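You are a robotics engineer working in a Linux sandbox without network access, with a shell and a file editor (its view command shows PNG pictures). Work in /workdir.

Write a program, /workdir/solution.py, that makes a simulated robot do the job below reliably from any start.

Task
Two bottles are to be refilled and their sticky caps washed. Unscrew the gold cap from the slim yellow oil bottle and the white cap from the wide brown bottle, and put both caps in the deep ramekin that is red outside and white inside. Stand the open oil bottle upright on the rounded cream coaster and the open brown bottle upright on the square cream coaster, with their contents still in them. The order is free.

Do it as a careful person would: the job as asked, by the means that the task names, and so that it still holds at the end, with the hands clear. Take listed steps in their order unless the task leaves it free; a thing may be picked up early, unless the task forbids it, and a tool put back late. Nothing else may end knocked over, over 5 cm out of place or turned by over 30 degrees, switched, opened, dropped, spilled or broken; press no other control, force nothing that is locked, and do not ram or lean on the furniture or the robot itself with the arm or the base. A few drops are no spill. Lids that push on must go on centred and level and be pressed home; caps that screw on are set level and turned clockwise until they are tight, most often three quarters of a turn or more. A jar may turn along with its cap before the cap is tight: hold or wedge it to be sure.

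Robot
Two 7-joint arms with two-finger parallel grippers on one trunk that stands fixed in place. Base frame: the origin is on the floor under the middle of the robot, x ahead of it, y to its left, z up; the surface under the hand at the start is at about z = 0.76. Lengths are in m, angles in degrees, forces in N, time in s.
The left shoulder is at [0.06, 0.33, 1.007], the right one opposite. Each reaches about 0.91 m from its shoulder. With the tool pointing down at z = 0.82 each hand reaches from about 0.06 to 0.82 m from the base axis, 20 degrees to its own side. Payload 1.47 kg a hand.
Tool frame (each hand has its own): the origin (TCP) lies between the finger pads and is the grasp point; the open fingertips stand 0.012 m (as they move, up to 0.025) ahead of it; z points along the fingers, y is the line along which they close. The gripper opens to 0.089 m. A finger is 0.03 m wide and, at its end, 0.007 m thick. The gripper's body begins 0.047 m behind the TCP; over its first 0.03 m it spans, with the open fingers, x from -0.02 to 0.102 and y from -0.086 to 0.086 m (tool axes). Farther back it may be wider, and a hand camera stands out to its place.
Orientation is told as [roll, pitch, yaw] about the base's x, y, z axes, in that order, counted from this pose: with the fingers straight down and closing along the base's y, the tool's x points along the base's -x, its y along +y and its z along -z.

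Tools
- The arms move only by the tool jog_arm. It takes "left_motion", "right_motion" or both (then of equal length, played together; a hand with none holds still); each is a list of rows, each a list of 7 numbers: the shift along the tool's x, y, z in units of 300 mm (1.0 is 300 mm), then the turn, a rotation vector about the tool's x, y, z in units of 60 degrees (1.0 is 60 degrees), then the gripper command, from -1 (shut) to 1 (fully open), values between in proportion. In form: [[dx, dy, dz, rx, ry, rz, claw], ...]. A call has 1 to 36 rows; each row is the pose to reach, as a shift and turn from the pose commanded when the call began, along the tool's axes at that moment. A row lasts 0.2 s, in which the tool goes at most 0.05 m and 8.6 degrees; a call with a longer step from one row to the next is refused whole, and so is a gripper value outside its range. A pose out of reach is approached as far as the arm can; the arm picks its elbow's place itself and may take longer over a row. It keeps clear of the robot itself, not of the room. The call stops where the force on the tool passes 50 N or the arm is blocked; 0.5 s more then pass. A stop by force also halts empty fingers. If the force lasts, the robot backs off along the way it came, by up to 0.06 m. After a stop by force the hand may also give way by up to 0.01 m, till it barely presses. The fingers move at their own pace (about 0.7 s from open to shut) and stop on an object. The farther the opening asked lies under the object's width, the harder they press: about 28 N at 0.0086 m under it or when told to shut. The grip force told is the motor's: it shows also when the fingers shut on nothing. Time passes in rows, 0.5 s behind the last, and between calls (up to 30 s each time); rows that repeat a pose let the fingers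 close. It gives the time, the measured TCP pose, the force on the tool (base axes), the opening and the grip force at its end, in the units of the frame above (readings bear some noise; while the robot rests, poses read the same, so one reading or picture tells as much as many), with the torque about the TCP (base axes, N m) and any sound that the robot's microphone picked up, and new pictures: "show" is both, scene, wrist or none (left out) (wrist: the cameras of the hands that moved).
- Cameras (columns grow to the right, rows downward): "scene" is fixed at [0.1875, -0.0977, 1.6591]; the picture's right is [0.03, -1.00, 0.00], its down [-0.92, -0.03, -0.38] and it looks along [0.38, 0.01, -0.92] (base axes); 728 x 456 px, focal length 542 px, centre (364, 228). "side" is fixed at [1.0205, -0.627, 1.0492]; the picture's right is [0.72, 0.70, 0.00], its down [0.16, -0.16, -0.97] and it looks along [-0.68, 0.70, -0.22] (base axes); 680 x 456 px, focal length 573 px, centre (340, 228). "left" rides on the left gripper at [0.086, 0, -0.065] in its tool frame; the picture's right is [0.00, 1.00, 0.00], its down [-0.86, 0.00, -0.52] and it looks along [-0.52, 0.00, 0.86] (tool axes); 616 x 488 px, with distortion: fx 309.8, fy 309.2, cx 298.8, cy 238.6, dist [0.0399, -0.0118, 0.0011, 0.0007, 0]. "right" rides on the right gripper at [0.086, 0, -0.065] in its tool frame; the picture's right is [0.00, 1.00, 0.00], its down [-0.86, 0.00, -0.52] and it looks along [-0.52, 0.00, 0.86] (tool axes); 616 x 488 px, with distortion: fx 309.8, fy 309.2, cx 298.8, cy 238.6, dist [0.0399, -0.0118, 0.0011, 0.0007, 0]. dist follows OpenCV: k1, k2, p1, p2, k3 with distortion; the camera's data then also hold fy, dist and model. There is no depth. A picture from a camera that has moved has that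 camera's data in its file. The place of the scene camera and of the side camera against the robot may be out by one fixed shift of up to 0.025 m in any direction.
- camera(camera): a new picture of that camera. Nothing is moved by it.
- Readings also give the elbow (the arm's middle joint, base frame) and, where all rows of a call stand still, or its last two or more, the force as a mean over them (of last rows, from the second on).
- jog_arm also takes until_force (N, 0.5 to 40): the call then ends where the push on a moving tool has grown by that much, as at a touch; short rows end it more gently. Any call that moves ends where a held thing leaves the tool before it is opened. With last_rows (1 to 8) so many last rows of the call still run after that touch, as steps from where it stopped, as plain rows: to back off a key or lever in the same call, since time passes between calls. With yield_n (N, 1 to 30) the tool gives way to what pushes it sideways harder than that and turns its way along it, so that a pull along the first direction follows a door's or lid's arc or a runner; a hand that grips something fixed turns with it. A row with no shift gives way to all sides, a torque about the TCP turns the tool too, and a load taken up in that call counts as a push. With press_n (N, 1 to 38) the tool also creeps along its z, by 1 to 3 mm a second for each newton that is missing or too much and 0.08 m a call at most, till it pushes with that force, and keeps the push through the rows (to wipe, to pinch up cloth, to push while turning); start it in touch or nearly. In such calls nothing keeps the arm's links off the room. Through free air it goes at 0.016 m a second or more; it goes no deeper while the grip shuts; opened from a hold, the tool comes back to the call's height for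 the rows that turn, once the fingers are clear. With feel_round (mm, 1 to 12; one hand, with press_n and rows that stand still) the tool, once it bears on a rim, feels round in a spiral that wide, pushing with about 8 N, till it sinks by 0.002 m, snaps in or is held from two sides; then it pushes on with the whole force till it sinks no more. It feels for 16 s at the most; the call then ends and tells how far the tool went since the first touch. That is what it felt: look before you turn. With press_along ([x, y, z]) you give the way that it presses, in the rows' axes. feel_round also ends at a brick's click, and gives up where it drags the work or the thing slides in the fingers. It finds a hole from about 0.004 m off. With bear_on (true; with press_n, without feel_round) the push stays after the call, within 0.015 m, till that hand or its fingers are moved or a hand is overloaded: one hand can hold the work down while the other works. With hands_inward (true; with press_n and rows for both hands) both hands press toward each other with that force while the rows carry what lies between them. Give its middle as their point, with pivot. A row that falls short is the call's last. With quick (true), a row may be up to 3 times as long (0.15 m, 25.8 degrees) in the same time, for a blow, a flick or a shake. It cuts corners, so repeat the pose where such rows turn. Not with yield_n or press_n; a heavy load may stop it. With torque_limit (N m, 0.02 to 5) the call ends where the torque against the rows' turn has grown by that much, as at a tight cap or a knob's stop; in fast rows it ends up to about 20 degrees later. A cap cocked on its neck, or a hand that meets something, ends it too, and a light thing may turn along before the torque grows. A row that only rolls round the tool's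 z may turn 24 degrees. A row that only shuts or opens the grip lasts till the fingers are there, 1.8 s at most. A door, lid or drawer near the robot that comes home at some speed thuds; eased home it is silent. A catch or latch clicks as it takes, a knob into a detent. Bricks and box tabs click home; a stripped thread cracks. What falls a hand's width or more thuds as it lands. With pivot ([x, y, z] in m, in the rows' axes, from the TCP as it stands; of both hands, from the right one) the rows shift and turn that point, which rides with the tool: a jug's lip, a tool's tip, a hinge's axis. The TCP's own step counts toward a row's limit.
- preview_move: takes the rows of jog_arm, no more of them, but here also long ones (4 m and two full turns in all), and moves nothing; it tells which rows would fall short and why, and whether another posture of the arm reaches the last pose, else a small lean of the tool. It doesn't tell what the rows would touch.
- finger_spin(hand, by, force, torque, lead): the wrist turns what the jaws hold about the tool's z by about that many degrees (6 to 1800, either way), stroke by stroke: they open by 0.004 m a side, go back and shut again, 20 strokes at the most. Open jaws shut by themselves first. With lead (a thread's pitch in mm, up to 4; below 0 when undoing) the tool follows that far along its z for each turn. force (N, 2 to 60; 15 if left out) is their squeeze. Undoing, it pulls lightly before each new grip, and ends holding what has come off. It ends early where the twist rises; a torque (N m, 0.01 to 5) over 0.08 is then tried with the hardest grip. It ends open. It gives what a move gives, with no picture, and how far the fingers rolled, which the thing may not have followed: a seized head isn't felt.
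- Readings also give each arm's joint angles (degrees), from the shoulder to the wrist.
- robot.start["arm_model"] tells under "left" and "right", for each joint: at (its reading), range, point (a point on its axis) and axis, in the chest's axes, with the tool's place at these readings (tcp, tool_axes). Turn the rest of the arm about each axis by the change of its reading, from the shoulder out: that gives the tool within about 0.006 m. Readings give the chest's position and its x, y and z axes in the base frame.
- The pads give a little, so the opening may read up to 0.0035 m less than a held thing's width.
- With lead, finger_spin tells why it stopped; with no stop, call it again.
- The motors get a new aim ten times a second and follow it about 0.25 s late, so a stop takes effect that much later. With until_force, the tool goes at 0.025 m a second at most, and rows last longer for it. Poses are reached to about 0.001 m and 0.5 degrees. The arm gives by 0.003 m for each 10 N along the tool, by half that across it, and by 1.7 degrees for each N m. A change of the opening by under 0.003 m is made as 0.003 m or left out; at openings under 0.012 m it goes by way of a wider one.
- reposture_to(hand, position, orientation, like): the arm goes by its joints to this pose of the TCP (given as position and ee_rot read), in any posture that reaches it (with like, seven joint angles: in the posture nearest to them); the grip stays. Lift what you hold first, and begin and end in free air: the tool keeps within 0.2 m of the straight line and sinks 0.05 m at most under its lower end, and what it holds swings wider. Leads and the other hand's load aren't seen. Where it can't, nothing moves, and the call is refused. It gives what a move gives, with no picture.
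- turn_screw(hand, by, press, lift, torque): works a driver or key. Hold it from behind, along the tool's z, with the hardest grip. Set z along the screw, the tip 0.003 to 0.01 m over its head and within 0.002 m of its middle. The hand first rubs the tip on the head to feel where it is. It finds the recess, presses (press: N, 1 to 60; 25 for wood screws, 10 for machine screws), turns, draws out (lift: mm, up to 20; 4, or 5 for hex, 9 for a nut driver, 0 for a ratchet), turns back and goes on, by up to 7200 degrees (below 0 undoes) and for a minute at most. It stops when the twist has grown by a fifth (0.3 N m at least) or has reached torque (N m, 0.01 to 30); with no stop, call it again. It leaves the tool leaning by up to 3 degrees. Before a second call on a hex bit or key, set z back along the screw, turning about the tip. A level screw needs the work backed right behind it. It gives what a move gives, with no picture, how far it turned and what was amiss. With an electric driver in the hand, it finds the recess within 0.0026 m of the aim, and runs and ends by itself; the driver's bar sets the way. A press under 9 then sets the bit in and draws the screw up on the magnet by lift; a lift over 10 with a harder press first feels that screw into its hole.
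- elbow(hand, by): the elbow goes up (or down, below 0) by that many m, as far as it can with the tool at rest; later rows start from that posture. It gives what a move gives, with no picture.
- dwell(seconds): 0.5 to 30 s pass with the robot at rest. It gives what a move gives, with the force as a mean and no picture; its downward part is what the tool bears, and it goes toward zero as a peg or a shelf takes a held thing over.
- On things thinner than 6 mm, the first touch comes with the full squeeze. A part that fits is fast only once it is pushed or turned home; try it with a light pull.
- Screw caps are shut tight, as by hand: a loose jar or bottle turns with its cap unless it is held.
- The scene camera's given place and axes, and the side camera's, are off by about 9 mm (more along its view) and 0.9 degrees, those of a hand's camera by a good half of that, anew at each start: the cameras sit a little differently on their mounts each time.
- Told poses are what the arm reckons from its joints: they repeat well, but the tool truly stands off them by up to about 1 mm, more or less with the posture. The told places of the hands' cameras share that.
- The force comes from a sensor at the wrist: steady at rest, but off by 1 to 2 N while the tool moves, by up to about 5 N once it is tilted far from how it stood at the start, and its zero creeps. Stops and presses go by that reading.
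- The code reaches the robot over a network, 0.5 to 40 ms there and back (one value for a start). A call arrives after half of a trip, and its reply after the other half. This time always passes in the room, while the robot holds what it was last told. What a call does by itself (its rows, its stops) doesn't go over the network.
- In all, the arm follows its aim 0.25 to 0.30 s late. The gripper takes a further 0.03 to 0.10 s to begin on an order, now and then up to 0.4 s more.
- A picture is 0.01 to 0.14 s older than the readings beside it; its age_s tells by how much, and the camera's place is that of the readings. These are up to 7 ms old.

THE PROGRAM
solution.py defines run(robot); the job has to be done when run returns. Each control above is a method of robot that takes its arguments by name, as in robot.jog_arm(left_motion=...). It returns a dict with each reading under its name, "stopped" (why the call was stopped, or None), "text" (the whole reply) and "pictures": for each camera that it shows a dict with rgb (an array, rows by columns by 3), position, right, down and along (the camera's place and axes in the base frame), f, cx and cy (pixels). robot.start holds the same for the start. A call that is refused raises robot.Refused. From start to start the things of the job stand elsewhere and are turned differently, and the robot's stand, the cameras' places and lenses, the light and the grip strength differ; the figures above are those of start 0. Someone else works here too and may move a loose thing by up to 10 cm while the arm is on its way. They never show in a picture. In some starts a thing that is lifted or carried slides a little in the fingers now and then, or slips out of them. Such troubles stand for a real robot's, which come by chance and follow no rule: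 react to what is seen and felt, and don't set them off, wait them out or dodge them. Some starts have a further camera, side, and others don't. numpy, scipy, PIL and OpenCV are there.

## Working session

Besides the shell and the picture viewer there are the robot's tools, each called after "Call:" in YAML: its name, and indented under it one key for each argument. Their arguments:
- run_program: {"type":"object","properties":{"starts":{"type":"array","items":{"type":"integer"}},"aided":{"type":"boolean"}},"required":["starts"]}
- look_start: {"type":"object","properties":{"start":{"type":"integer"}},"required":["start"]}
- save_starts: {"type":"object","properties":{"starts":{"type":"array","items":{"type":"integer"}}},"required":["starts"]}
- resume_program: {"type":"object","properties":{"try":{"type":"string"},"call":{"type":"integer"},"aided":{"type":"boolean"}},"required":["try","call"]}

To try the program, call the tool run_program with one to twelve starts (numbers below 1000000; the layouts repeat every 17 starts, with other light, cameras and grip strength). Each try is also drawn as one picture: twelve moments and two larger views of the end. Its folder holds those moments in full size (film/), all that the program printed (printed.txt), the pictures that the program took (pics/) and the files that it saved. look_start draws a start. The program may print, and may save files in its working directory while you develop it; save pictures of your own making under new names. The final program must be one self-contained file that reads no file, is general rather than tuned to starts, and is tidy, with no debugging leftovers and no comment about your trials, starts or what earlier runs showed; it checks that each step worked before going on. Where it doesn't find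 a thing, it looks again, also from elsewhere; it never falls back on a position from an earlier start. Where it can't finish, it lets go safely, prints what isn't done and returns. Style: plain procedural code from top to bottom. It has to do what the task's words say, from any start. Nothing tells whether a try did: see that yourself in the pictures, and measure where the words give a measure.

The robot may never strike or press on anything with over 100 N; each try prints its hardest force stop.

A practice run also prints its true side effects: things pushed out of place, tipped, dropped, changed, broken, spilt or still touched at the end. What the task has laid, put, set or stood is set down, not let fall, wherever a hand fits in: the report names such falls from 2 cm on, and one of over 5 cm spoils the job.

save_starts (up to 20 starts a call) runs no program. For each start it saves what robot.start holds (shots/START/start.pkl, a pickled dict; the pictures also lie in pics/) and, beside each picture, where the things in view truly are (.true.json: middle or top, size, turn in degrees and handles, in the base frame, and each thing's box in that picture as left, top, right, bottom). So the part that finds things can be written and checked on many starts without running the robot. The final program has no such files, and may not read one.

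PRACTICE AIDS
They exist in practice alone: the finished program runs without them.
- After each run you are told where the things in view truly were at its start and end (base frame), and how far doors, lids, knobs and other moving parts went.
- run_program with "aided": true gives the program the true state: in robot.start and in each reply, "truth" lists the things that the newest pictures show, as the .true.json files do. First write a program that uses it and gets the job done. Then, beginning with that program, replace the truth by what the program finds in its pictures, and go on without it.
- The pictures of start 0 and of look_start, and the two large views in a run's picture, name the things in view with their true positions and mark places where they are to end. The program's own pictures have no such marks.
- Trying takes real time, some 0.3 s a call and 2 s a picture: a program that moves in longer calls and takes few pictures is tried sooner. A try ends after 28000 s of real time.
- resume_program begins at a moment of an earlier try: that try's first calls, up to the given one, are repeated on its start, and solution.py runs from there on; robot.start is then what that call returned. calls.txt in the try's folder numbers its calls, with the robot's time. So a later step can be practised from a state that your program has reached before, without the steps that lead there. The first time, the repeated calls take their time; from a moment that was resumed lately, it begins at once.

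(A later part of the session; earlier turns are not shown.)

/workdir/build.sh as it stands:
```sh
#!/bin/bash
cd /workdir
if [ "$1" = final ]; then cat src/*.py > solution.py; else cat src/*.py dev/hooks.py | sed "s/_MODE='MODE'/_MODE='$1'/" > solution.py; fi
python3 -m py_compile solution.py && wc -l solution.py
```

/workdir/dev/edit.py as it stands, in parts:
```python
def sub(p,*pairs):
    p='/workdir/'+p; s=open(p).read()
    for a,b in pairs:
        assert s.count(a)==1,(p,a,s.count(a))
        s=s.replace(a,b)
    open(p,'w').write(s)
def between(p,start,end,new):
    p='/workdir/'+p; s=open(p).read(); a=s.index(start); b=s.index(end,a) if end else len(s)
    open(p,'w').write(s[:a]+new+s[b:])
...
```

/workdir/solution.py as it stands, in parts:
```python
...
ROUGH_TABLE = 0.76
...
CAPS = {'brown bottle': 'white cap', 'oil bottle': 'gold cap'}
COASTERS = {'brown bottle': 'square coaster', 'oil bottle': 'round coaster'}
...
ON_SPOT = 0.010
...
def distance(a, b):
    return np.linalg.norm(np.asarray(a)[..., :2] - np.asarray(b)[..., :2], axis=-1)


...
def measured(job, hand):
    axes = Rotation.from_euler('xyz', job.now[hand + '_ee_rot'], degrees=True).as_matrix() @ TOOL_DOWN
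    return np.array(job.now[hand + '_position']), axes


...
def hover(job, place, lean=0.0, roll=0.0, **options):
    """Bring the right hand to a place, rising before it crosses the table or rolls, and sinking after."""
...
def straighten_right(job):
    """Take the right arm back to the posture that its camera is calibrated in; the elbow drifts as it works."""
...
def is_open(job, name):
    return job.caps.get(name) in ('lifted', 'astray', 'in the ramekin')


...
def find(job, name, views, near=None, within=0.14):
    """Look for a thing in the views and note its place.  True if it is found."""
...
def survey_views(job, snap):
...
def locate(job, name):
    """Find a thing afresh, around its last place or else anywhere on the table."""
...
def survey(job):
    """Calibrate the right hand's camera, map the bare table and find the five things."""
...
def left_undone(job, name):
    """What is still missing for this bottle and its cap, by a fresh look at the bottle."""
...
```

```bash
cd /workdir && cat src/c_motion.py
```

```text
# ---------------------------------------------------------------- moving

def measured(job, hand):
    axes = Rotation.from_euler('xyz', job.now[hand + '_ee_rot'], degrees=True).as_matrix() @ TOOL_DOWN
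    return np.array(job.now[hand + '_position']), axes


def opening_of(job, hand):
    return job.now[hand + '_width']


def claw(opening):
    return float(np.clip(2 * opening / FULL_OPEN - 1, -1, 1))


def grips(job, hand, width):
    """Whether the shut fingers stand as they would on a thing this wide; their pads give a little."""
    return abs(opening_of(job, hand) + 0.0007 - width) < (0.003 if hand == 'right' else 0.006)


def held_foot(job):
    place, axes = measured(job, 'right')
    return place + axes @ job.foot_in_hand


def note(job, reply):
    """Keep the robot's reply.  If the carried thing has left the fingers, mark where to look for it."""
    job.now = reply
    if job.held and opening_of(job, 'right') < EMPTY_GRIP:
        job.places[job.held], job.held = held_foot(job)[:2], None


def move(job, hand, place, axes=None, step=0.04, twist=8.0, opening=None, **options):
    """Go straight to the pose.  True if the hand got there, False if something stopped it."""
    axes = job.aim[hand][1] if axes is None else axes
    if opening is not None:
        job.claw[hand] = claw(opening)
    while True:
        start, frame = job.aim[hand]
        shift = frame.T @ (place - start)
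        spin = Rotation.from_matrix(frame.T @ axes).as_rotvec(degrees=True)
        count = int(np.ceil(max(np.linalg.norm(shift) / step, np.linalg.norm(spin) / twist, 1)))
        shares = np.arange(1, min(count, 36) + 1) / count
        rows = [[*(share * shift / 0.3).tolist(), *(share * spin / 60).tolist(), job.claw[hand]] for share in shares]
        note(job, job.robot.jog_arm(**{hand + '_motion': rows}, **options))
        goal = start + frame @ shift * shares[-1]
        job.aim[hand] = goal, frame @ Rotation.from_rotvec(spin * shares[-1], degrees=True).as_matrix()
        if job.now['stopped'] or np.linalg.norm(measured(job, hand)[0] - goal) > 0.008:
            job.aim = {side: measured(job, side) for side in job.aim}
            return False
        if count <= 36:
            return True


def travel(job, hand, place, axes=None, **options):
    """A move through free air.  It goes on if it is cut short by the loss of the carried thing."""
    if np.linalg.norm(measured(job, hand)[0] - job.aim[hand][0]) > 0.0015:
        job.aim[hand] = measured(job, hand)
    held = job.held
    while not move(job, hand, place, axes, **options):
        if held == job.held:
            raise Trouble(f"the {hand} hand did not get to {np.round(place, 2)}: {job.now['stopped'] or 'too far'}")
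        held = job.held


def reposture(job, hand, place, axes, posture):
    angles = Rotation.from_matrix(axes @ TOOL_DOWN).as_euler('xyz', degrees=True)
    for _ in range(4):
        held = job.held
        try:
            note(job, job.robot.reposture_to(hand=hand, position=np.asarray(place, float).tolist(),
                                             orientation=angles.tolist(), like=np.asarray(posture, float).tolist()))
        except job.robot.Refused:
            start = job.aim[hand][0]
            move(job, hand, start + 0.15 * (place - start) + 0.02 * UP)
            continue
        job.aim[hand] = measured(job, hand)
        if not job.now['stopped']:
            return
        if held == job.held:
            break
    raise Trouble(f'the {hand} arm cannot change its posture')


def set_fingers(job, hand, opening):
    job.claw[hand] = claw(opening)
    note(job, job.robot.jog_arm(**{hand + '_motion': [[0, 0, 0, 0, 0, 0, job.claw[hand]]] * 3}))


def load(job):
    """The downward pull on the right hand at rest."""
    note(job, job.robot.dwell(seconds=0.5))
    return -job.now['right_ft_force'][2]


def shoulder(job, hand):
    return np.array(job.arms[hand]['point'][0]) + job.chest


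def forward(job, hand, angles):
    """The tool's place and axes, and each joint's place and axis, at these joint angles."""
    arm = job.arms[hand]
    frame, offset, joints, axes = np.eye(3), job.chest, [], []
    for point, axis, rest, angle in zip(np.array(arm['point']), np.array(arm['axis']), arm['at'], angles):
        joints.append(frame @ point + offset)
        axes.append(frame @ axis)
        swing = cv2.Rodrigues(axis * np.radians(angle - rest))[0]
        frame, offset = frame @ swing, offset + frame @ (point - swing @ point)
    return frame @ arm['tcp'] + offset, frame @ np.array(arm['tool_axes']).T, np.array(joints), np.array(axes)


def posture_for(job, hand, place, axes, seed):
    """Joint angles near the seed that reach the pose well inside the joints' ranges, or None."""
    low, high = np.array(job.arms[hand]['range']).T + [[10], [-10]]
    low[3] = 35
    angles = np.array(seed, float)
    for _ in range(40):
        tool, frame, joints, joint_axes = forward(job, hand, angles)
        error = np.r_[place - tool, 0.3 * Rotation.from_matrix(axes @ frame.T).as_rotvec()]
        if np.linalg.norm(error) < 0.001:
            return angles
        jacobian = np.vstack([np.cross(joint_axes, tool - joints).T, 0.3 * joint_axes.T])
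        change = np.degrees(jacobian.T @ np.linalg.solve(jacobian @ jacobian.T + 3e-4 * np.eye(6), error))
        angles = np.clip(angles + change / max(1, np.abs(change).max() / 15), low, high)
    return None


def outward(job, xy):
    return azimuth_of(over(xy, 0.0) - shoulder(job, 'right'))


def lean_for(job, place):
    """The least outward lean of the right hand with which its arm is not stretched at this place."""
    base = shoulder(job, 'right')
    for lean in np.arange(0.0, 56.0):
        frame = overhand(outward(job, place), lean)
        wrist = place - 0.247 * frame[:, 2] - 0.076 * frame[:, 0]
        if np.linalg.norm(wrist - base) < 0.615:
            break
    return lean


def rise(job, z, step=0.025):
    """Draw the right hand back along its fingers up to the level z, unless it is that high."""
    start, frame = job.aim['right']
    if start[2] < z - 0.003:
        travel(job, 'right', start + frame[:, 2] * (z - start[2]) / frame[2, 2], step=step)


def hover(job, place, lean=0.0, roll=0.0, **options):
    """Bring the right hand to a place, rising before it crosses the table or rolls, and sinking after."""
    azimuth, way = outward(job, place), [place]
    alike = job.aim['right'][1][:, 1] @ overhand(azimuth, 0, roll)[:, 1]
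    if distance(job.aim['right'][0], place) > 0.02 or alike < 0.9:
        rise(job, job.table + CROSSING)
        if place[2] < job.table + CROSSING - 0.005:
            way = [over(place, job.table + CROSSING), place]
    # The wrist cannot roll round the back, so a wide roll goes by way of the front.
    if alike < -0.5:
        middle = (job.aim['right'][0] + way[0]) / 2
        travel(job, 'right', middle, overhand(outward(job, middle), lean_for(job, middle)))
    for point in way:
        care = dict(until_force=6) if point[2] < job.table + CROSSING - 0.04 else {}
        travel(job, 'right', point, overhand(azimuth, max(lean, lean_for(job, point)), roll), **care, **options)


def straighten_right(job):
    """Take the right arm back to the posture that its camera is calibrated in; the elbow drifts as it works."""
    x, y, h, azimuth, lean = SURVEY[0]
    place = np.array([x, y, job.table + h])
    rise(job, job.table + CROSSING)
    move(job, 'right', place)
    reposture(job, 'right', place, overhand(azimuth, lean), RIGHT_POSTURE)


# ---------------------------------------------------------------- looking

def is_open(job, name):
    return job.caps.get(name) in ('lifted', 'astray', 'in the ramekin')


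def shape_of(job, name):
    return 'open ' + name if is_open(job, name) else name


def level_of(job, name, xy):
    """The level that a thing at xy stands on."""
    coasters = [job.places[coaster] for coaster in COASTERS.values() if coaster in job.places]
    raised = 'body' in SHAPES[name] and any(distance(xy, coaster) < 0.03 for coaster in coasters)
    return job.table + COASTER_HEIGHT * raised


def raw_view(job):
    view = dict(job.robot.camera(camera='right')['pictures']['right'])
    view['clear'] = clear_of_fingers(view, *measured(job, 'right'), opening_of(job, 'right'))
    return view


def take_view(job):
    view = classify(remounted(raw_view(job), job.mount), job.reference)
    if job.held:
        blot_thing(view, view['clear'], shape_of(job, job.held), held_foot(job))
    return view


def without_others(job, views, name):
    """The views with the bottles and the ramekin blotted out, but for the named thing."""
    masked = [dict(view, clear=view['clear'].copy()) for view in views]
    for other, xy in job.places.items():
        if other != name and other in (*COASTERS, 'ramekin'):
            for view in masked:
                blot_thing(view, view['clear'], shape_of(job, other), over(xy, level_of(job, other, xy)))
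    return masked


def candidates(job, name, shape, views, near, within):
    """The likeliest few places of a thing of this shape in the views, as (colour fit, edge fit, place)."""
    region, away, level = job.tabletop, 0.0, job.table
    if near is not None:
        away, level = distance(PLAN, near), level_of(job, name, near)
        region = region & (away < within)
    if name in CAPS.values() or name in COASTERS.values():
        region = region & (gap_to(job.bare) < (0.03 if name == 'gold cap' and near is not None else 0.01))
        views = without_others(job, views, name)
    if name == 'white cap':
        for coaster in COASTERS.values():
            region = region & (distance(PLAN, job.places[coaster]) > COASTER_HALF)
    colours = colour_evidence(shape, views, level)
    found = []
    for seed in peaks(np.where(region & (colours > 0.25), colours + 1 - 3 * away, 0), 4):
        xy, edges = fit_outline(shape, views, level_of(job, name, seed), seed, colours)
        if name in COASTERS.values():
            square, rounded = (fit_outline(s, views, level, xy, colours)[1] for s in COASTERS.values())
            if (square > 0.85 * rounded) != (name == 'square coaster'):
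                continue
        unmoved = near is not None and distance(xy, near) < 0.004
        found.append((float(value_at(colours, seed)), edges + 0.05 * unmoved, xy))
    return found


def find(job, name, views, near=None, within=0.14):
    """Look for a thing in the views and note its place.  True if it is found."""
    shapes = [name, 'open ' + name] if job.caps.get(name) == 'perhaps on' else [shape_of(job, name)]
    found = [(colours + 2 * edges, xy) for shape in shapes
             for colours, edges, xy in candidates(job, name, shape, views, near, within)
             if colours >= SHAPES[shape]['least'][0] and edges >= SHAPES[shape]['least'][1]]
    if found:
        job.places[name] = max(found, key=lambda candidate: candidate[0])[1]
    return bool(found)


def survey_views(job, snap):
    straighten_right(job)
    views = [snap(job)]
    for x, y, h, azimuth, lean in SURVEY[1:]:
        travel(job, 'right', np.array([x, y, job.table + h]), overhand(azimuth, lean), step=0.048)
        views.append(snap(job))
    return views


def look_around(job, name):
    """Views of a thing's last place, one at a time: from close above it, then wider from both sides."""
    xy = job.places[name]
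    back = -0.25 * size_of(name)[1] * heading(outward(job, xy))
    for side, h, lean in ((0.0, CROSSING + 0.005, 0), (0.11, 0.27, 10), (-0.11, 0.27, 10)):
        hover(job, over(xy, job.table + h) + back + side * heading(outward(job, xy) + 90), lean)
        yield take_view(job)


def find_in_survey(job, name, views):
    return find(job, name, views) or any(find(job, name, [view]) for view in views)


def seen_from_close(job, name):
    """Measure the thing that has just been found again from close above it, unless it was found from there."""
    hand = job.aim['right'][0]
    if distance(hand, job.places[name]) < 0.06 and hand[2] < job.table + CROSSING + 0.02:
        return True
    return find(job, name, [next(look_around(job, name))], job.places[name], within=0.03)


def locate(job, name):
    """Find a thing afresh, around its last place or else anywhere on the table."""
    last = job.places.get(name)
    near = last is not None and any(find(job, name, [view], last) for view in look_around(job, name))
    if not (near and seen_from_close(job, name)):
        if not find_in_survey(job, name, survey_views(job, take_view)) and not near:
            raise Trouble(f'the {name} cannot be found on the table')
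        seen_from_close(job, name)
    return job.places[name]


def survey(job):
    """Calibrate the right hand's camera, map the bare table and find the five things."""
    reposture(job, 'left', LEFT_REST, underhand(25, 0), LEFT_REST_POSTURE)
    views = survey_views(job, raw_view)
    job.mount, job.table = calibrate(views)
    views = [remounted(view, job.mount) for view in views]
    bare = bare_table(views, job.table)
    job.reference = table_colour(views, bare, job.table)
    job.bare = job.tabletop = gap_to(bare) < 0.07
    views = [classify(view, job.reference) for view in views]
    for name in ('ramekin', *COASTERS, *COASTERS.values()):
        if not find_in_survey(job, name, views):
            locate(job, name)
        bare |= distance(PLAN, job.places[name]) < size_of(name)[0] + 0.004
    specks, _ = ndimage.label(~bare)
    bare |= (np.bincount(specks.ravel()) * CELL ** 2 < 0.0003)[specks]
    job.bare = gap_to(~bare) > 0.006


# ---------------------------------------------------------------- planning

def terrain(job, moving):
    """How high things stand in each cell of the plan, leaving out the one that is being handled."""
    heights = np.where(job.bare, 0, UNKNOWN_HEIGHT).astype(np.float32)
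    for name, xy in job.places.items():
        if name != moving:
            radius, height = size_of(name)
            cells = distance(PLAN, xy) < radius + (0.015 if name in COASTERS else 0)
            heights[cells] = np.maximum(heights[cells], height + level_of(job, name, xy) - job.table)
    return heights


def widened(heights, radius):
    return cv2.dilate(heights, (ring_kernel(0, radius) > 0).astype(np.uint8))


def obstacles(job, moving):
    """The terrain widened for each of the hand's balls."""
    heights = terrain(job, moving)
    return [widened(heights, radius + 0.012) for radius in hand_balls(FULL_OPEN)[:, 3]]


def intrusion(job, maps, way, axes, opening):
    """How far, in all, the obstacles stand up into the hand along its way."""
    total = 0.0
    for ball, heights in zip(hand_balls(opening), maps):
        centres = way + axes @ ball[:3]
        room = np.maximum(centres[:, 2] - ball[3] - 0.01 - job.table, 0.001)
        total += max(0.0, (value_at(heights, centres) - room).max())
    return total


def roomiest_roll(job, name, place, lean, opening):
    """The roll with which the right hand, reaching down to the named thing, keeps clearest of the others."""
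    maps, azimuth = obstacles(job, name), outward(job, place)
    way = place - np.linspace(0, 0.1, 6)[:, None] * overhand(azimuth, lean)[:, 2]
    return min((0, 30, -30, 60, -60, 90, -90, 120, -120),
               key=lambda roll: intrusion(job, maps, way, overhand(azimuth, lean, roll), opening) + 5e-5 * abs(roll))


def room_at(job, name, xy):
    """How far the named thing, standing at xy, would be from other things and from the table's edge."""
    return value_at(gap_to(terrain(job, name) > 0), xy) - size_of(name)[0]


def free_spots(job, name):
    spots = PLAN[::10, ::10].reshape(-1, 2)
    return spots[room_at(job, name, spots) > 0.015]


def route(job, name, start, goal):
    """A way for a bottle that stays as low as it can: its bend, and the height that it has to clear."""
    radius = size_of(name)[0] + 0.010
    heights = terrain(job, name)
    for end in (start, goal):
        heights[(distance(PLAN, end) < radius + 0.006) & (heights > COASTER_HEIGHT + 0.001)] = 0
    heights = widened(heights, radius)
    bends = np.vstack([(start + goal) / 2, PLAN[::10, ::10][job.bare[::10, ::10]]])
    reach = distance(bends, shoulder(job, 'right'))
    furthest = max(distance(end, shoulder(job, 'right')) for end in (start, goal))
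    bends = bends[(reach < max(furthest, 0.66) + 0.001) & (reach > 0.25)]
    shares = np.linspace(0, 1, 60)[:, None, None]
    way = np.concatenate([start + shares * (bends - start), bends + shares * (goal - bends)])
    highest = np.maximum(value_at(heights, way).max(0), COASTER_HEIGHT)
    best = np.argmin(distance(bends, start) + distance(bends, goal) + 8 * highest)
    return bends[best], float(highest[best])


def hold_poses(job, xy, azimuth):
    """Where the left hand enters, where it waits short of the bottle and where it holds it, and its axes."""
    hold = over(xy, job.table + HOLD_HEIGHT) - 0.003 * heading(azimuth)
    home = heading(azimuth_of(shoulder(job, 'left') - hold))
    above = hold + 0.14 * UP - 0.13 * heading(azimuth)
    return above + 0.13 * UP + 0.06 * home, above, hold, underhand(azimuth, HOLD_LEAN)


def links(job, hand, angles):
    joints = forward(job, hand, angles)[2][[0, 3, 5, 6]]
    return np.concatenate([np.linspace(a, b, 8) for a, b in zip(joints, joints[1:])])


def plan_hold(job, xy, maps):
    """A direction from which the left hand can steady a bottle at xy, with its posture on entering; or None."""
    cap = over(xy, job.table + 0.15)
    if lean_for(job, cap) > 0 or distance(xy, shoulder(job, 'right')) < 0.25:
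        return None
    straight = azimuth_of(cap - shoulder(job, 'left'))
    for offset in (25, -25, 35, -35, 15, -15, 45, -45, 55, -55):
        azimuth = straight + offset
        entry, above, hold, axes = hold_poses(job, xy, azimuth)
        tried = any(distance(xy, spot) < 0.02 and abs(azimuth - angle) < 12 for spot, angle in job.holds_tried)
        twisted = outward(job, xy) - (azimuth - STROKE) > 155
        if tried or twisted or intrusion(job, maps, np.linspace(above, hold, 8), axes, FULL_OPEN):
            continue
        side = -np.sign(offset)
        postures = [posture_for(job, 'left', hold, axes, [-straight, 45, 0, 90, 120 * side, 25, 50 * side])]
        for place in (above, entry):
            if postures[-1] is not None:
                postures.append(posture_for(job, 'left', place, axes, postures[-1]))
        right = posture_for(job, 'right', cap, overhand(azimuth), job.now['right_joint angles'])
        if right is None or postures[-1] is None or min(posture[5] for posture in postures) < 10:
            continue
        left_links = np.concatenate([links(job, 'left', posture) for posture in postures])
        apart = np.linalg.norm(left_links[:, None] - links(job, 'right', right), axis=-1).min()
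        wrist = forward(job, 'left', postures[0])[2][5]
        if apart > 0.17 and wrist[0] > 0.2:
            return azimuth, postures[-1]
    return None


def plan_station(job, name):
    """Where to open a bottle: on its coaster if both hands can work there, else on bare table close to it."""
    maps = obstacles(job, name)
    start, coaster = job.places[name], job.places[COASTERS[name]]
    spots = np.vstack([start, free_spots(job, name)])
    costs = distance(spots, coaster) + np.r_[0, np.full(len(spots) - 1, 0.06)]
    if distance(start, coaster) > ON_SPOT:
        spots, costs = np.vstack([coaster, spots]), np.r_[0, costs]
    best = None
    for index in np.argsort(costs):
        if best and best[0] <= costs[index]:
            break
        hold = plan_hold(job, spots[index], maps)
        if hold:
            cost = costs[index] + 4 * (route(job, name, spots[index], coaster)[1] - COASTER_HEIGHT)
            if not best or cost < best[0]:
                best = cost - 1e-6, spots[index], *hold
    if not best:
        raise Trouble(f'there is no room for both hands to work on the {name}')
    return best[1:]
```

```bash
cd /workdir && cat src/d_job.py
```

```text
# ---------------------------------------------------------------- carrying

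def grasp_place(xy, top, axes, width, depth):
    """The tool point at which the fingers reach this deep past the top of a thing this wide."""
    return over(xy, top - depth / 2) + axes[:, 2] * (depth / 2 - fingertip(width))


def let_go(job, gap):
    """Open the right hand by this gap beyond the width of what it grips."""
    job.held = None
    set_fingers(job, 'right', opening_of(job, 'right') + gap)


def grips_bare_neck(job, name):
    """Whether the right hand grips the bottle's neck with no cap on it; if that is news, the cap is astray."""
    bare = grips(job, 'right', top_width('open ' + name))
    if bare and not is_open(job, name):
        job.caps[name] = 'astray'
    return bare


def pick_up(job, name, least_lean=0.0):
    """Grip a bottle or a stray cap by its top, where the last look finds it.  True if the hand has it."""
    shape = shape_of(job, name)
    width, height = top_width(shape), size_of(shape)[1]
    for _ in range(4):
        xy = job.places[name]
        foot = over(xy, level_of(job, name, xy))
        lean = max(least_lean, lean_for(job, foot + (height + 0.07) * UP))
        depth = BOTTLE_GRIP if name in COASTERS else CAP_GRIP
        place = grasp_place(xy, foot[2] + height, overhand(outward(job, xy), lean), width, depth)
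        roll = 0 if name in COASTERS else roomiest_roll(job, name, place, lean, width + 0.028)
        axes = overhand(outward(job, xy), lean, roll)
        hover(job, place - 0.065 * axes[:, 2], lean, roll, opening=width + 0.028)
        if not find(job, name, [take_view(job)], xy):
            locate(job, name)
        elif distance(job.places[name], xy) < 0.008:
            break
    else:
        return False
    if move(job, 'right', place + over(job.places[name] - xy, 0.0), axes, step=0.008, until_force=4):
        set_fingers(job, 'right', 0)
        if name in COASTERS:
            taken = grips_bare_neck(job, name) or grips(job, 'right', width)
        else:
            taken = opening_of(job, 'right') > EMPTY_GRIP
        if taken:
            job.held, job.foot_in_hand, job.tilt = name, axes.T @ (foot - place), (lean, roll)
            del job.places[name]
            return True
        set_fingers(job, 'right', width + 0.028)
    rise(job, job.table + CROSSING)
    return False


def bring(job, xy, z, **options):
    """Move the foot of the held thing to this point, upright.  False if the move was cut short."""
    axes = overhand(outward(job, xy), *job.tilt)
    return move(job, 'right', over(xy, z) - axes @ job.foot_in_hand, axes, **options)


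def carry_to(job, goal):
    """Take the held thing low over the table to above the goal.  False if it leaves the fingers."""
    name, start = job.held, held_foot(job)
    bend, height = route(job, name, start[:2], goal)
    # Should the thing slip out, the fingers pass over its top.
    z = max(job.table + height + BOTTLE_GRIP + 0.002 + 0.015 * np.sin(np.radians(job.tilt[0])), start[2])
    for xy, step in ((start, 0.008), (bend, 0.018), (goal, 0.018)):
        arrived = bring(job, xy, z, step=step, twist=5)
        if not job.held:
            return False
        if not arrived:
            raise Trouble(f"the way of the {name} is blocked: {job.now['stopped'] or 'too far'}")
    return True


def lookout(job, coaster):
    """A spot beside the coaster from which the camera sees it past the held bottle."""
    heights = widened(terrain(job, job.held), size_of(job.held)[0] + 0.012)
    angles, reaches = (grid.ravel() for grid in np.meshgrid(np.arange(-60, 61, 15), (0.07, 0.09, 0.11)))
    spots = coaster - reaches[:, None] * heading(outward(job, coaster) + angles)[:, :2]
    costs = (8 * np.maximum(value_at(heights, spots), COASTER_HEIGHT) + distance(spots, held_foot(job))
             + 0.002 * np.abs(angles) + 2 * np.abs(reaches - 0.09)
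             + 5 * np.maximum(0.24 - distance(spots, shoulder(job, 'right')), 0))
    return spots[np.argmin(costs)]


def carry_to_coaster(job):
    """Take the held bottle to above its coaster.  False if the coaster is not seen there or the bottle is lost."""
    coaster = COASTERS[job.held]
    for _ in range(3):
        expected = job.places[coaster]
        if not carry_to(job, lookout(job, expected)):
            return False
        # A coaster that was missed from here before, and yet was in its place, is taken to be there still.
        if not find(job, coaster, [take_view(job)], expected) and distance(expected, job.missed_at) > ON_SPOT:
            job.missed_at = expected
            return False
        if distance(job.places[coaster], expected) > 0.02:
            continue
        expected = job.places[coaster]
        if not carry_to(job, expected):
            return False
        if not find(job, coaster, [take_view(job)], expected) or distance(job.places[coaster], expected) < 0.012:
            job.places[coaster] = expected
            return True
    return False


def set_down(job):
    """Lower the held thing until it touches, let go of it and draw back."""
    name, foot = job.held, held_foot(job)
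    level = level_of(job, name, foot)
    if foot[2] > level + 0.03:
        bring(job, foot, level + 0.025, step=0.01, until_force=4)
    if job.held:
        bring(job, foot, level - 0.014, step=0.002, until_force=2.5)
    job.places[name] = foot[:2]
    if job.held:
        let_go(job, 0.012)
    rise(job, job.table + CROSSING + 0.02)


def set_aside(job):
    """Stand the held thing on a free spot near by, with room for the hand."""
    spots = free_spots(job, job.held)
    reach = distance(spots, shoulder(job, 'right'))
    costs = (distance(spots, held_foot(job)) - 4 * np.minimum(room_at(job, job.held, spots), 0.08)
             + (reach > 0.55) + (reach < 0.25))
    if carry_to(job, spots[np.argmin(costs)]):
        set_down(job)


def move_bottle(job, name, goal):
    """Carry a bottle to a spot, or to its coaster if that is the goal, and stand it there."""
    coaster = COASTERS[name]
    onto_coaster = distance(goal, job.places[coaster]) < 0.001
    beyond = over(goal, job.table + 0.17) + 0.04 * onto_coaster * heading(outward(job, goal))
    if not pick_up(job, name, lean_for(job, beyond)):
        return
    if carry_to_coaster(job) if onto_coaster else carry_to(job, goal):
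        set_down(job)
    elif job.held:
        set_aside(job)
        locate(job, coaster)
    else:
        set_fingers(job, 'right', top_width(name) + 0.028)
        rise(job, job.table + CROSSING + 0.02)


# ---------------------------------------------------------------- unscrewing

def withdraw_left(job):
    entry, above, _, _ = hold_poses(job, *job.left_at)
    set_fingers(job, 'left', FULL_OPEN)
    if measured(job, 'left')[0][2] < above[2] - 0.01:
        travel(job, 'left', above, step=0.02)
    if measured(job, 'left')[0][2] < entry[2] - 0.01:
        move(job, 'left', entry)
    reposture(job, 'left', LEFT_REST, underhand(25, 0), LEFT_REST_POSTURE)
    job.left_at = None


def steady(job, name, azimuth, posture):
    """Take hold of the standing bottle with the left hand, while the right one watches.  True if it has it."""
    xy = job.places[name]
    entry, above, hold, axes = hold_poses(job, xy, azimuth)
    watch = over(xy, level_of(job, name, xy) + size_of(name)[1] + 0.085)
    rise(job, job.table + CROSSING)
    travel(job, 'right', watch, overhand(azimuth), opening=top_width(name) + 0.02)
    job.left_at = xy, azimuth
    job.holds_tried.append(job.left_at)
    reposture(job, 'left', entry, axes, posture)
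    if not move(job, 'left', above, axes, opening=FULL_OPEN):
        return False
    if not find(job, name, [take_view(job)], xy) or distance(job.places[name], xy) > ON_SPOT:
        return False
    if not move(job, 'left', hold, step=0.01, until_force=5):
        return False
    set_fingers(job, 'left', 0)
    return grips(job, 'left', 2 * size_of(name)[0])


def lift_cap(job, name, place):
    """Lift the gripped cap to this place.  True if it comes away from the bottle, which stays in the left hand."""
    if not move(job, 'right', place, step=0.003, until_force=4):
        return False
    width = opening_of(job, 'right')
    if width < EMPTY_GRIP or not grips(job, 'left', 2 * size_of(name)[0]):
        job.caps[name] = 'perhaps on'
        return False
    job.caps[name], job.held, job.tilt = 'lifted', CAPS[name], (0.0, 0.0)
    job.foot_in_hand = (fingertip(width) - CAP_GRIP + size_of(job.held)[1]) * UP
    job.places.pop(job.held, None)
    return True


def lift_askew_cap(job, name):
    """Grip a cap that lies askew on the neck by the part that stands above the neck, and lift it."""
    set_fingers(job, 'right', opening_of(job, 'right') + 0.012)
    rise(job, job.aim['right'][0][2] + CAP_GRIP - 0.001, step=0.003)
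    set_fingers(job, 'right', 0)
    return lift_cap(job, name, job.aim['right'][0] + 0.025 * UP)


def unscrew(job, name, azimuth):
    """Turn the cap of the steadied bottle anticlockwise, stroke by stroke, until a light pull lifts it."""
    xy, width = job.places[name], top_width(name)
    first, last = overhand(azimuth - STROKE), overhand(azimuth + STROKE)
    top = level_of(job, name, xy) + size_of(name)[1]
    place = grasp_place(xy, top, first, width, CAP_GRIP)
    travel(job, 'right', place + 0.045 * UP, first)
    if find(job, name, [take_view(job)], xy, within=0.015):
        place = grasp_place(job.places[name], top, first, width, CAP_GRIP)
    if not move(job, 'right', place, step=0.006, opening=width + 0.012, until_force=4):
        return
    slack, highest = load(job), place[2] + THREAD_RISE
    for _ in range(12):
        set_fingers(job, 'right', 0)
        if grips_bare_neck(job, name):
            break
        if job.caps[name] == 'perhaps on' and not grips(job, 'right', width) and lift_askew_cap(job, name):
            return
        place = over(place, min(place[2] + THREAD_LEAD * 2 * STROKE / 360, highest))
        if not grips(job, 'right', width) or not move(job, 'right', place, last):
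            break
        move(job, 'right', place + 0.005 * UP, step=0.003)
        if load(job) - slack < 1.5 and lift_cap(job, name, place + 0.025 * UP):
            return
        if grips(job, 'right', width):
            move(job, 'right', place, last, step=0.003)
        set_fingers(job, 'right', width + 0.012)
        if job.aim['right'][0][2] > place[2] + 0.002 and not move(job, 'right', place, step=0.003, until_force=4):
            break
        travel(job, 'right', place, first, twist=20)
    set_fingers(job, 'right', width + 0.012)
    rise(job, job.table + CROSSING)


def open_bottle(job, name):
    """Stand the bottle where both hands can work on it and take its cap off."""
    station = job.proven_station
    for _ in range(7):
        xy = locate(job, name)
        if not station or distance(xy, station[0]) > ON_SPOT:
            station = plan_station(job, name)
        spot, azimuth, posture = station
        if distance(xy, spot) > ON_SPOT:
            move_bottle(job, name, spot)
        else:
            if steady(job, name, azimuth, posture):
                unscrew(job, name, azimuth)
            withdraw_left(job)
            station = None
        if is_open(job, name):
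            job.proven_station, job.holds_tried = (spot, azimuth, posture), []
            return
    raise Trouble(f'the {CAPS[name]} does not come off')


# ---------------------------------------------------------------- the ramekin

def seen_in_ramekin(job, cap):
    foot = over(locate(job, 'ramekin'), job.table)
    return any(shows_cap_in_ramekin(without_others(job, [view], 'ramekin')[0], cap, foot)
               for view in look_around(job, 'ramekin'))


def release_in_ramekin(job, slack):
    """Let go of the cap and rise.  True once nothing hangs on the fingers."""
    width = opening_of(job, 'right')
    for _ in range(3):
        depth = job.aim['right'][0]
        let_go(job, 0.004)
        rise(job, depth[2] + 0.006, step=0.003)
        if load(job) - slack > 1.0:
            set_fingers(job, 'right', width - 0.005)
            set_fingers(job, 'right', width + 0.003)
        rise(job, depth[2] + 0.03, step=0.004)
        set_fingers(job, 'right', 0)
        if opening_of(job, 'right') < EMPTY_GRIP:
            rise(job, job.table + CROSSING)
            return True
        move(job, 'right', depth, step=0.003, until_force=3)
    let_go(job, 0.004)
    rise(job, job.table + CROSSING, step=0.01)
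    return False


def put_in_ramekin(job):
    """Set the held cap down in the ramekin, on the floor or on the cap that lies there.  False if it gets away."""
    cap, width, top = job.held, opening_of(job, 'right'), job.table + FINGERS_IN_RAMEKIN + CAP_GRIP
    for _ in range(4):
        xy = job.places['ramekin']
        lean = lean_for(job, over(xy, job.table + 0.08))
        lowest = grasp_place(xy, top, overhand(outward(job, xy), lean), width, CAP_GRIP)
        roll = roomiest_roll(job, 'ramekin', lowest, lean, width)
        axes = overhand(outward(job, xy), lean, roll)
        hover(job, over(lowest - 0.03 * axes[:, 0], job.table + 0.16), lean, roll)
        if job.held and not find(job, 'ramekin', [take_view(job)], xy):
            locate(job, 'ramekin')
        elif job.held and distance(job.places['ramekin'], xy) < 0.015:
            lowest, xy = lowest + over(job.places['ramekin'] - xy, 0.0), job.places['ramekin']
            travel(job, 'right', lowest + 0.045 * UP, axes, step=0.025)
            slack = load(job)
            if job.held and shows_rim(take_view(job), over(xy, job.table)):
                move(job, 'right', lowest, step=0.004, until_force=3)
                if job.held and job.aim['right'][0][2] < lowest[2] + 0.022:
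                    job.places[cap] = xy
                    return release_in_ramekin(job, slack) and distance(locate(job, 'ramekin'), xy) < ON_SPOT
            rise(job, job.table + CROSSING)
        if not job.held:
            return False
    raise Trouble('the ramekin does not stay in one place')


def cap_to_ramekin(job, name):
    """Take the cap off the bottle and see that it ends in the ramekin, fetching it back if it gets away."""
    cap = CAPS[name]
    for _ in range(6):
        if job.caps[name] == 'lifted':
            job.caps[name] = 'perhaps on' if distance(job.places[cap], job.places[name]) < 0.03 else 'astray'
        if not is_open(job, name):
            open_bottle(job, name)
        elif job.caps[name] == 'in the ramekin' or seen_in_ramekin(job, cap):
            break
        else:
            job.places.setdefault(cap, job.places[name])
            locate(job, cap)
            pick_up(job, cap)
        if job.held and put_in_ramekin(job):
            break
    else:
        raise Trouble(f'the {cap} does not get into the ramekin')
    job.caps[name] = 'in the ramekin'
    job.places.pop(cap, None)


# ---------------------------------------------------------------- the job

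def on_coaster(job, name):
    return distance(locate(job, name), job.places[COASTERS[name]]) < ON_SPOT


def bottle_to_coaster(job, name):
    for _ in range(5):
        if not is_open(job, name) or on_coaster(job, name):
            return
        if distance(job.places[name], job.places[COASTERS[name]]) > 0.06:
            locate(job, COASTERS[name])
        move_bottle(job, name, job.places[COASTERS[name]])
    raise Trouble(f'the {name} does not get onto its coaster')


def let_go_safely(job):
    """After a failure: free both hands, putting down whatever the right one carries."""
    if not job.held:
        set_fingers(job, 'right', min(opening_of(job, 'right') + 0.012, FULL_OPEN))
    if job.left_at:
        withdraw_left(job)
    try:
        if job.held:
            set_aside(job)
    except Trouble:
        if job.held:
            set_down(job)
    rise(job, job.table + CROSSING)


def attempt(job, step, name):
    try:
        straighten_right(job)
        step(job, name)
    except (Trouble, job.robot.Refused) as trouble:
        print('Trouble:', trouble)
        let_go_safely(job)


def left_undone(job, name):
    """What is still missing for this bottle and its cap, by a fresh look at the bottle."""
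    if not is_open(job, name):
        return [f'the {name} is still shut']
    undone = [] if job.caps[name] == 'in the ramekin' else [f'the {CAPS[name]} is not in the ramekin']
    try:
        if not on_coaster(job, name):
            undone.append(f'the {name} is not on the {COASTERS[name]}')
    except Trouble as trouble:
        undone.append(str(trouble))
    return undone


def run(robot):
    # A cap is 'on' its bottle, 'lifted', 'perhaps on' again after a slip, 'astray' or 'in the ramekin'.
    job = SimpleNamespace(robot=robot, now=robot.start, arms=robot.start['arm_model'], table=ROUGH_TABLE,
                          chest=np.array(robot.start['chest position']), claw={'left': 1.0, 'right': 1.0},
                          places={}, caps=dict.fromkeys(CAPS, 'on'), held=None, left_at=None,
                          proven_station=None, holds_tried=[], missed_at=np.zeros(2))
    job.aim = {hand: measured(job, hand) for hand in ('left', 'right')}
    undone = {name: [f'the {name} and its cap are not known to be in their places'] for name in COASTERS}
    try:
        survey(job)
        for _ in range(3):
            for name in [name for name in COASTERS if undone[name]]:
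                attempt(job, cap_to_ramekin, name)
                attempt(job, bottle_to_coaster, name)
            views = survey_views(job, take_view)
            for coaster in COASTERS.values():
                find(job, coaster, views)
            undone = {name: left_undone(job, name) for name in COASTERS}
            if not any(undone.values()):
                break
        hover(job, np.array([0.4, -0.25, job.table + 0.33]))
    except (Trouble, robot.Refused) as trouble:
        print('Giving up:', trouble)
    for item in sum(undone.values(), []):
        print('Not done:', item)
```

```bash
cd /workdir && cat dev/hooks.py; cat dev/brief.py; cat dev/edit.py; ls runs | tail -20; df -h . | tail -1
```

```text
# ======== development hooks (never part of the final program) ========
import pickle as _pk, time as _tm, traceback as _tb
_SKIP=set(); _LOG=open('log.txt','w'); _TR={}; _N=[0]; _J=[None]
_KEEP={'oil bottle':'oil bottle','vitamin bottle':'brown bottle','ramekin':'ramekin','round clay coaster':'round coaster','square clay coaster':'square coaster'}
def _log(*a): print(*a,file=_LOG,flush=True)
def _truth(r):
    for t in r.get('truth',[]) or []:
        n=_KEEP.get(t['name'])
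        if t['name']=='lid': n='white cap' if max(t['size'])>0.035 else 'gold cap'
        if n:
            old=_TR.get(n); _TR[n]=t
            if old and _J[0] is not None and n not in(_J[0].held,CAPS.get(_J[0].held)) and np.linalg.norm(np.subtract(old['centre'],t['centre']))>0.008 and n not in _SKIP: _log('      MOVED',n,old['centre'],'->',t['centre'],'tilt',t['tilt'])
            if old and (np.linalg.norm(np.subtract(old['centre'],t['centre']))>0.0025 or abs(old['tilt']-t['tilt'])>1): _log('      TRUTH',n,old['centre'],'->',t['centre'],'tilt',t['tilt'])
_MODE='MODE'; _RNG=[None]; _DONE=set()
def _inject(robot,n,k):
    job=_J[0]
    if _RNG[0] is None: _RNG[0]=np.random.default_rng(int(robot.start['pictures']['right']['rgb'].sum()))
    rng=_RNG[0]
    if job is None or n!='jog_arm' or 'round coaster' not in job.places or not hasattr(job,'tabletop') or job.bare is job.tabletop: return
    if 'drop' in _MODE and job.held and job.held not in _DONE:
        cap='cap' in job.held
        if rng.random()<(0.16 if cap else 0.05):
            _DONE.add(job.held); _log('INJECT drop',job.held,np.round(held_foot(job),3))
            _N[0]+=1; robot.jog_arm(right_motion=[[0,0,0,0,0,0,claw(opening_of(job,'right')+0.004)]]*3+[[0,0,0,0,0,0,-1]]*4)
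    if 'move' in _MODE and rng.random()<0.035 and 'right_motion' in k:
        name=['ramekin',*COASTERS,*COASTERS.values()][rng.integers(5)]
        if name in _DONE or name not in job.places or name==job.held or (job.left_at and name in COASTERS): return
        xy=job.places[name]
        if distance(job.aim['right'][0],xy)<0.08 or any(o!=name and distance(p,xy)<0.03 for o,p in job.places.items()): return
        spots=free_spots(job,name); spots=spots[(distance(spots,xy)>0.025)&(distance(spots,xy)<0.1)]
        if len(spots):
            _DONE.add(name); job.places[name]=spots[rng.integers(len(spots))].copy(); _log('INJECT move',name,np.round(xy,3),np.round(job.places[name],3))
class _Spy:
    def __init__(s,r): s._r=r; s.start=r.start; s.Refused=r.Refused; _truth(r.start)
    def __getattr__(s,n):
        f=getattr(s._r,n)
        def g(**k):
            _inject(s._r,n,k)
            _N[0]+=1
            if _N[0]>520: raise RuntimeError('too long')
            r=f(**k); h='left' if 'left_motion' in k or k.get('hand')=='left' else 'right'
            if 'clock' in r:
                _log('  #%d t=%.1f %s %s'%(_N[0],r['clock'],n,h),r[h+'_position'],r[h+'_ee_rot'],'w',r[h+'_width'],r[h+'_gripper_force'],'F',r[h+'_ft_force'],'Tz',r[h+'_wrist_torque'][2],'q',[int(a) for a in r[h+'_joint angles']],
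                  {a:b for a,b in k.items() if 'motion' not in a and n=='jog_arm'} or '',('STOP '+r['stopped'][:110]) if r['stopped'] else '',
                  {a:b for a,b in r.items() if not a.startswith(('left_','right_','chest','stopped')) and 'joints allow' not in a and a not in('text','truth','pictures','clock')} or '')
            else: _log('  #%d %s'%(_N[0],n),k.get('camera',''))
            _truth(r); return r
        return g
def _fmt(x):
    if isinstance(x,np.ndarray): return str(np.round(x,4).tolist()) if x.size<8 else '..'
    if isinstance(x,(tuple,list)): return '('+', '.join(_fmt(a) for a in x)+')' if len(x)<8 else '..'
    if isinstance(x,(dict,SimpleNamespace)): return '.'
    if isinstance(x,(float,np.floating)): return '%.4g'%x
    return str(x)
def _wrap(name):
    f=globals().get(name)
    if not f: return
    def g(*a,**k):
        if a and isinstance(a[0],SimpleNamespace): _J[0]=a[0]
        if name not in('find','candidates','route','calibrate'): _log('>',name,*[_fmt(x) for x in a[1:]])
        if name=='open_bottle': _log('    caps',a[0].caps)
        if name=='unscrew': _SKIP.add(CAPS[a[1]])
        r=f(*a,**k)
        _SKIP.clear() if name=='unscrew' else 0
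        if name=='find':
            t=_TR.get(a[1]); e='' if not(r and t) else 'err %s'%np.round(1000*(a[0].places[a[1]]-t['centre'][:2]),1)
            _log('    find',a[1],len(a[2]),r,_fmt(a[0].places.get(a[1])),e)
        elif name=='candidates': _log('    cand',a[1],' | '.join('%.2f %.2f %s'%(c[0],c[1],np.round(c[2],3)) for c in r))
        elif name=='route': _log('    route',_fmt(a[2]),_fmt(r),_fmt(a[3]))
        else: _log('<',name,_fmt(r))
        return r
    globals()[name]=g
for _n in 'survey calibrate find candidates route plan_station locate pick_up carry_to carry_to_coaster set_down set_aside move_bottle steady unscrew open_bottle put_in_ramekin release_in_ramekin cap_to_ramekin bottle_to_coaster seen_in_ramekin roomiest_roll left_undone let_go_safely lift_cap lift_askew_cap shows_rim'.split(): _wrap(_n)
_raw=raw_view; _VIEWS=[]
def raw_view(job):
    v=_raw(job)
    _VIEWS.append(dict(n=_N[0],view={k:(x if k not in('rgb','clear') else None) for k,x in v.items()},jpg=cv2.imencode('.png',v['rgb'])[1],pose=measured(job,'right'),width=opening_of(job,'right'),truth=dict(_TR),held=job.held and (shape_of(job,job.held),job.foot_in_hand),opened={n for n in CAPS if is_open(job,n)},caps=dict(job.caps),places=dict(job.places)))
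    return v
_run=run
def run(robot):
    t=_tm.time()
    try: _run(_Spy(robot))
    except Exception: _log(_tb.format_exc()); print(_tb.format_exc()[-700:])
    j=_J[0]
    _pk.dump(dict(views=_VIEWS,**{k:getattr(j,k,None) for k in('mount','table','reference','bare','tabletop','places','arms','chest')}),open('views.pkl','wb'))
    _log('real time',_tm.time()-t,'cpu',_tm.process_time())
import sys,glob,re
for pre in sys.argv[1:]:
    for d in sorted(glob.glob('runs/%s*'%pre)):
        out=[]; last=''
        for l in open(d+'/log.txt'):
            l=l.rstrip()
            if l.startswith('  #'): last=l.split()[0]
            if l.startswith('>'):
                w=l.split()
                if w[1] in('move_bottle','steady','unscrew','put_in_ramekin','set_aside','let_go_safely','lift_cap'): out.append(w[1][:6]+last)
                if w[1]=='pick_up' and 'cap' in l: out.append('PICKCAP'+last)
            elif l.startswith('<'):
                w=l.split()
                if 'False' in l or (w[1]=='roomiest_roll' and w[2]!='0') or (w[1]=='left_undone' and w[2]!='()'): out.append('['+l[2:80]+last+']')
            elif 'find' in l[:10]:
                m=re.search(r'err \[ *(\S+) +(\S+) *\]',l)
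                if 'False' in l: out.append('no:'+l.split()[1][:5]+last)
                elif m and max(abs(float(m.group(1))),abs(float(m.group(2))))>3.5: out.append('ERR:'+l.split()[1][:5]+last+'(%s,%s)'%m.groups())
            elif 'STOP' in l and 'as much as was asked' not in l: out.append('\n   '+last+' '+l[l.index('STOP'):]+'\n')
            elif 'MOVED' in l: out.append('\n   '+last+' '+l.strip()+'\n')
            elif not l.startswith(' ') and not l.startswith('real'): out.append('\n'+l[:200])
        print('==',d,' '.join(out))
def sub(p,*pairs):
    p='/workdir/'+p; s=open(p).read()
    for a,b in pairs:
        assert s.count(a)==1,(p,a,s.count(a))
        s=s.replace(a,b)
    open(p,'w').write(s)
def between(p,start,end,new):
    p='/workdir/'+p; s=open(p).read(); a=s.index(start); b=s.index(end,a) if end else len(s)
    open(p,'w').write(s[:a]+new+s[b:])
H,V,M,J='src/a_head.py','src/b_vision.py','src/c_motion.py','src/d_job.py'
016_start60
016_start61
017_start62
017_start63
017_start64
017_start65
017_start66
017_start67
017_start73
018_start68
018_start69
018_start70
019_start68
019_start69
019_start71
019_start72
020_start74
020_start75
020_start76
020_start77
/dev/vda        252G  9.8G   72G  13% /
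```

```bash
cd /workdir && cp -r src src_v6 && python3 - <<'EOF'
import sys
sys.path.insert(0,'dev')
from edit import *
sub(J,
("""def on_coaster(job, name):
    return distance(locate(job, name), job.places[COASTERS[name]]) < ON_SPOT
""",
'''def on_coaster(job, name):
    """Whether a fresh look finds the bottle standing on its coaster."""
    job.seen_on_coaster.discard(name)
    if distance(locate(job, name), job.places[COASTERS[name]]) < ON_SPOT:
        job.seen_on_coaster.add(name)
    return name in job.seen_on_coaster
'''),
("""def attempt(job, step, name):
    try:
        straighten_right(job)
""",
'''def attempt(job, step, name):
    """Do a step for this bottle; if it fails, say why and free the hands for the next one."""
    try:
        straighten_right(job)
'''),
)
between(J,"def left_undone(job, name):",None,'''def left_undone(job, name):
    """What is still missing for this bottle and its cap."""
    checks = [(is_open(job, name), f'the {name} is still shut'),
              (job.caps[name] == 'in the ramekin', f'the {CAPS[name]} is not in the ramekin'),
              (name in job.seen_on_coaster, f'the {name} has not been seen standing open on the {COASTERS[name]}')]
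    return [complaint for done, complaint in checks if not done]


def inspect(job):
    """Look the table over once more: someone may have moved a bottle or a coaster in the meantime."""
    views = survey_views(job, take_view)
    for coaster in COASTERS.values():
        find(job, coaster, views)
    for name in COASTERS:
        if is_open(job, name):
            attempt(job, on_coaster, name)


def run(robot):
    # A cap is 'on' its bottle, 'lifted', 'perhaps on' again after a slip, 'astray' or 'in the ramekin'.
    job = SimpleNamespace(robot=robot, now=robot.start, arms=robot.start['arm_model'], table=ROUGH_TABLE,
                          chest=np.array(robot.start['chest position']), claw={'left': 1.0, 'right': 1.0},
                          places={}, caps=dict.fromkeys(CAPS, 'on'), seen_on_coaster=set(), held=None,
                          left_at=None, proven_station=None, holds_tried=[], missed_at=np.zeros(2))
    job.aim = {hand: measured(job, hand) for hand in ('left', 'right')}
    try:
        survey(job)
        for _ in range(3):
            for name in COASTERS:
                if left_undone(job, name):
                    attempt(job, cap_to_ramekin, name)
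                    attempt(job, bottle_to_coaster, name)
            inspect(job)
            if not any(left_undone(job, name) for name in COASTERS):
                break
        hover(job, np.array([0.4, -0.25, job.table + 0.33]))
    except (Trouble, robot.Refused) as trouble:
        print('Giving up:', trouble)
    for name in COASTERS:
        for complaint in left_undone(job, name):
            print('Not done:', complaint)
''')
EOF
./build.sh final && awk 'length>120' solution.py | wc -l && python3 - <<'EOF'
import ast,re
s=open('/workdir/solution.py').read()
t=ast.parse(s)
names=[n.name for n in t.body if isinstance(n,(ast.FunctionDef,ast.ClassDef))]
for n in t.body:
    if isinstance(n,ast.Assign):
        for x in ast.walk(n.targets[0]):
            if isinstance(x,ast.Name): names.append(x.id)
loads={}
for x in ast.walk(t):
    if isinstance(x,ast.Name) and isinstance(x.ctx,ast.Load): loads[x.id]=loads.get(x.id,0)+1
print('unused',[n for n in names if n not in loads])
for f in t.body:
    if isinstance(f,ast.FunctionDef):
        st={x.id for x in ast.walk(f) if isinstance(x,ast.Name) and isinstance(x.ctx,ast.Store)}|{a.arg for a in f.args.args}
        ld={x.id for x in ast.walk(f) if isinstance(x,ast.Name) and isinstance(x.ctx,ast.Load)}
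        u=st-ld-{'_'}
        if u: print(f.name,u)
print(re.findall(r'truth|open\(|pickle|start\d',s))
EOF
```

```text
1312 solution.py
0
unused []
['open(', 'open(', 'open(', 'open(', 'open(', 'open(', 'open(', 'open(']
```

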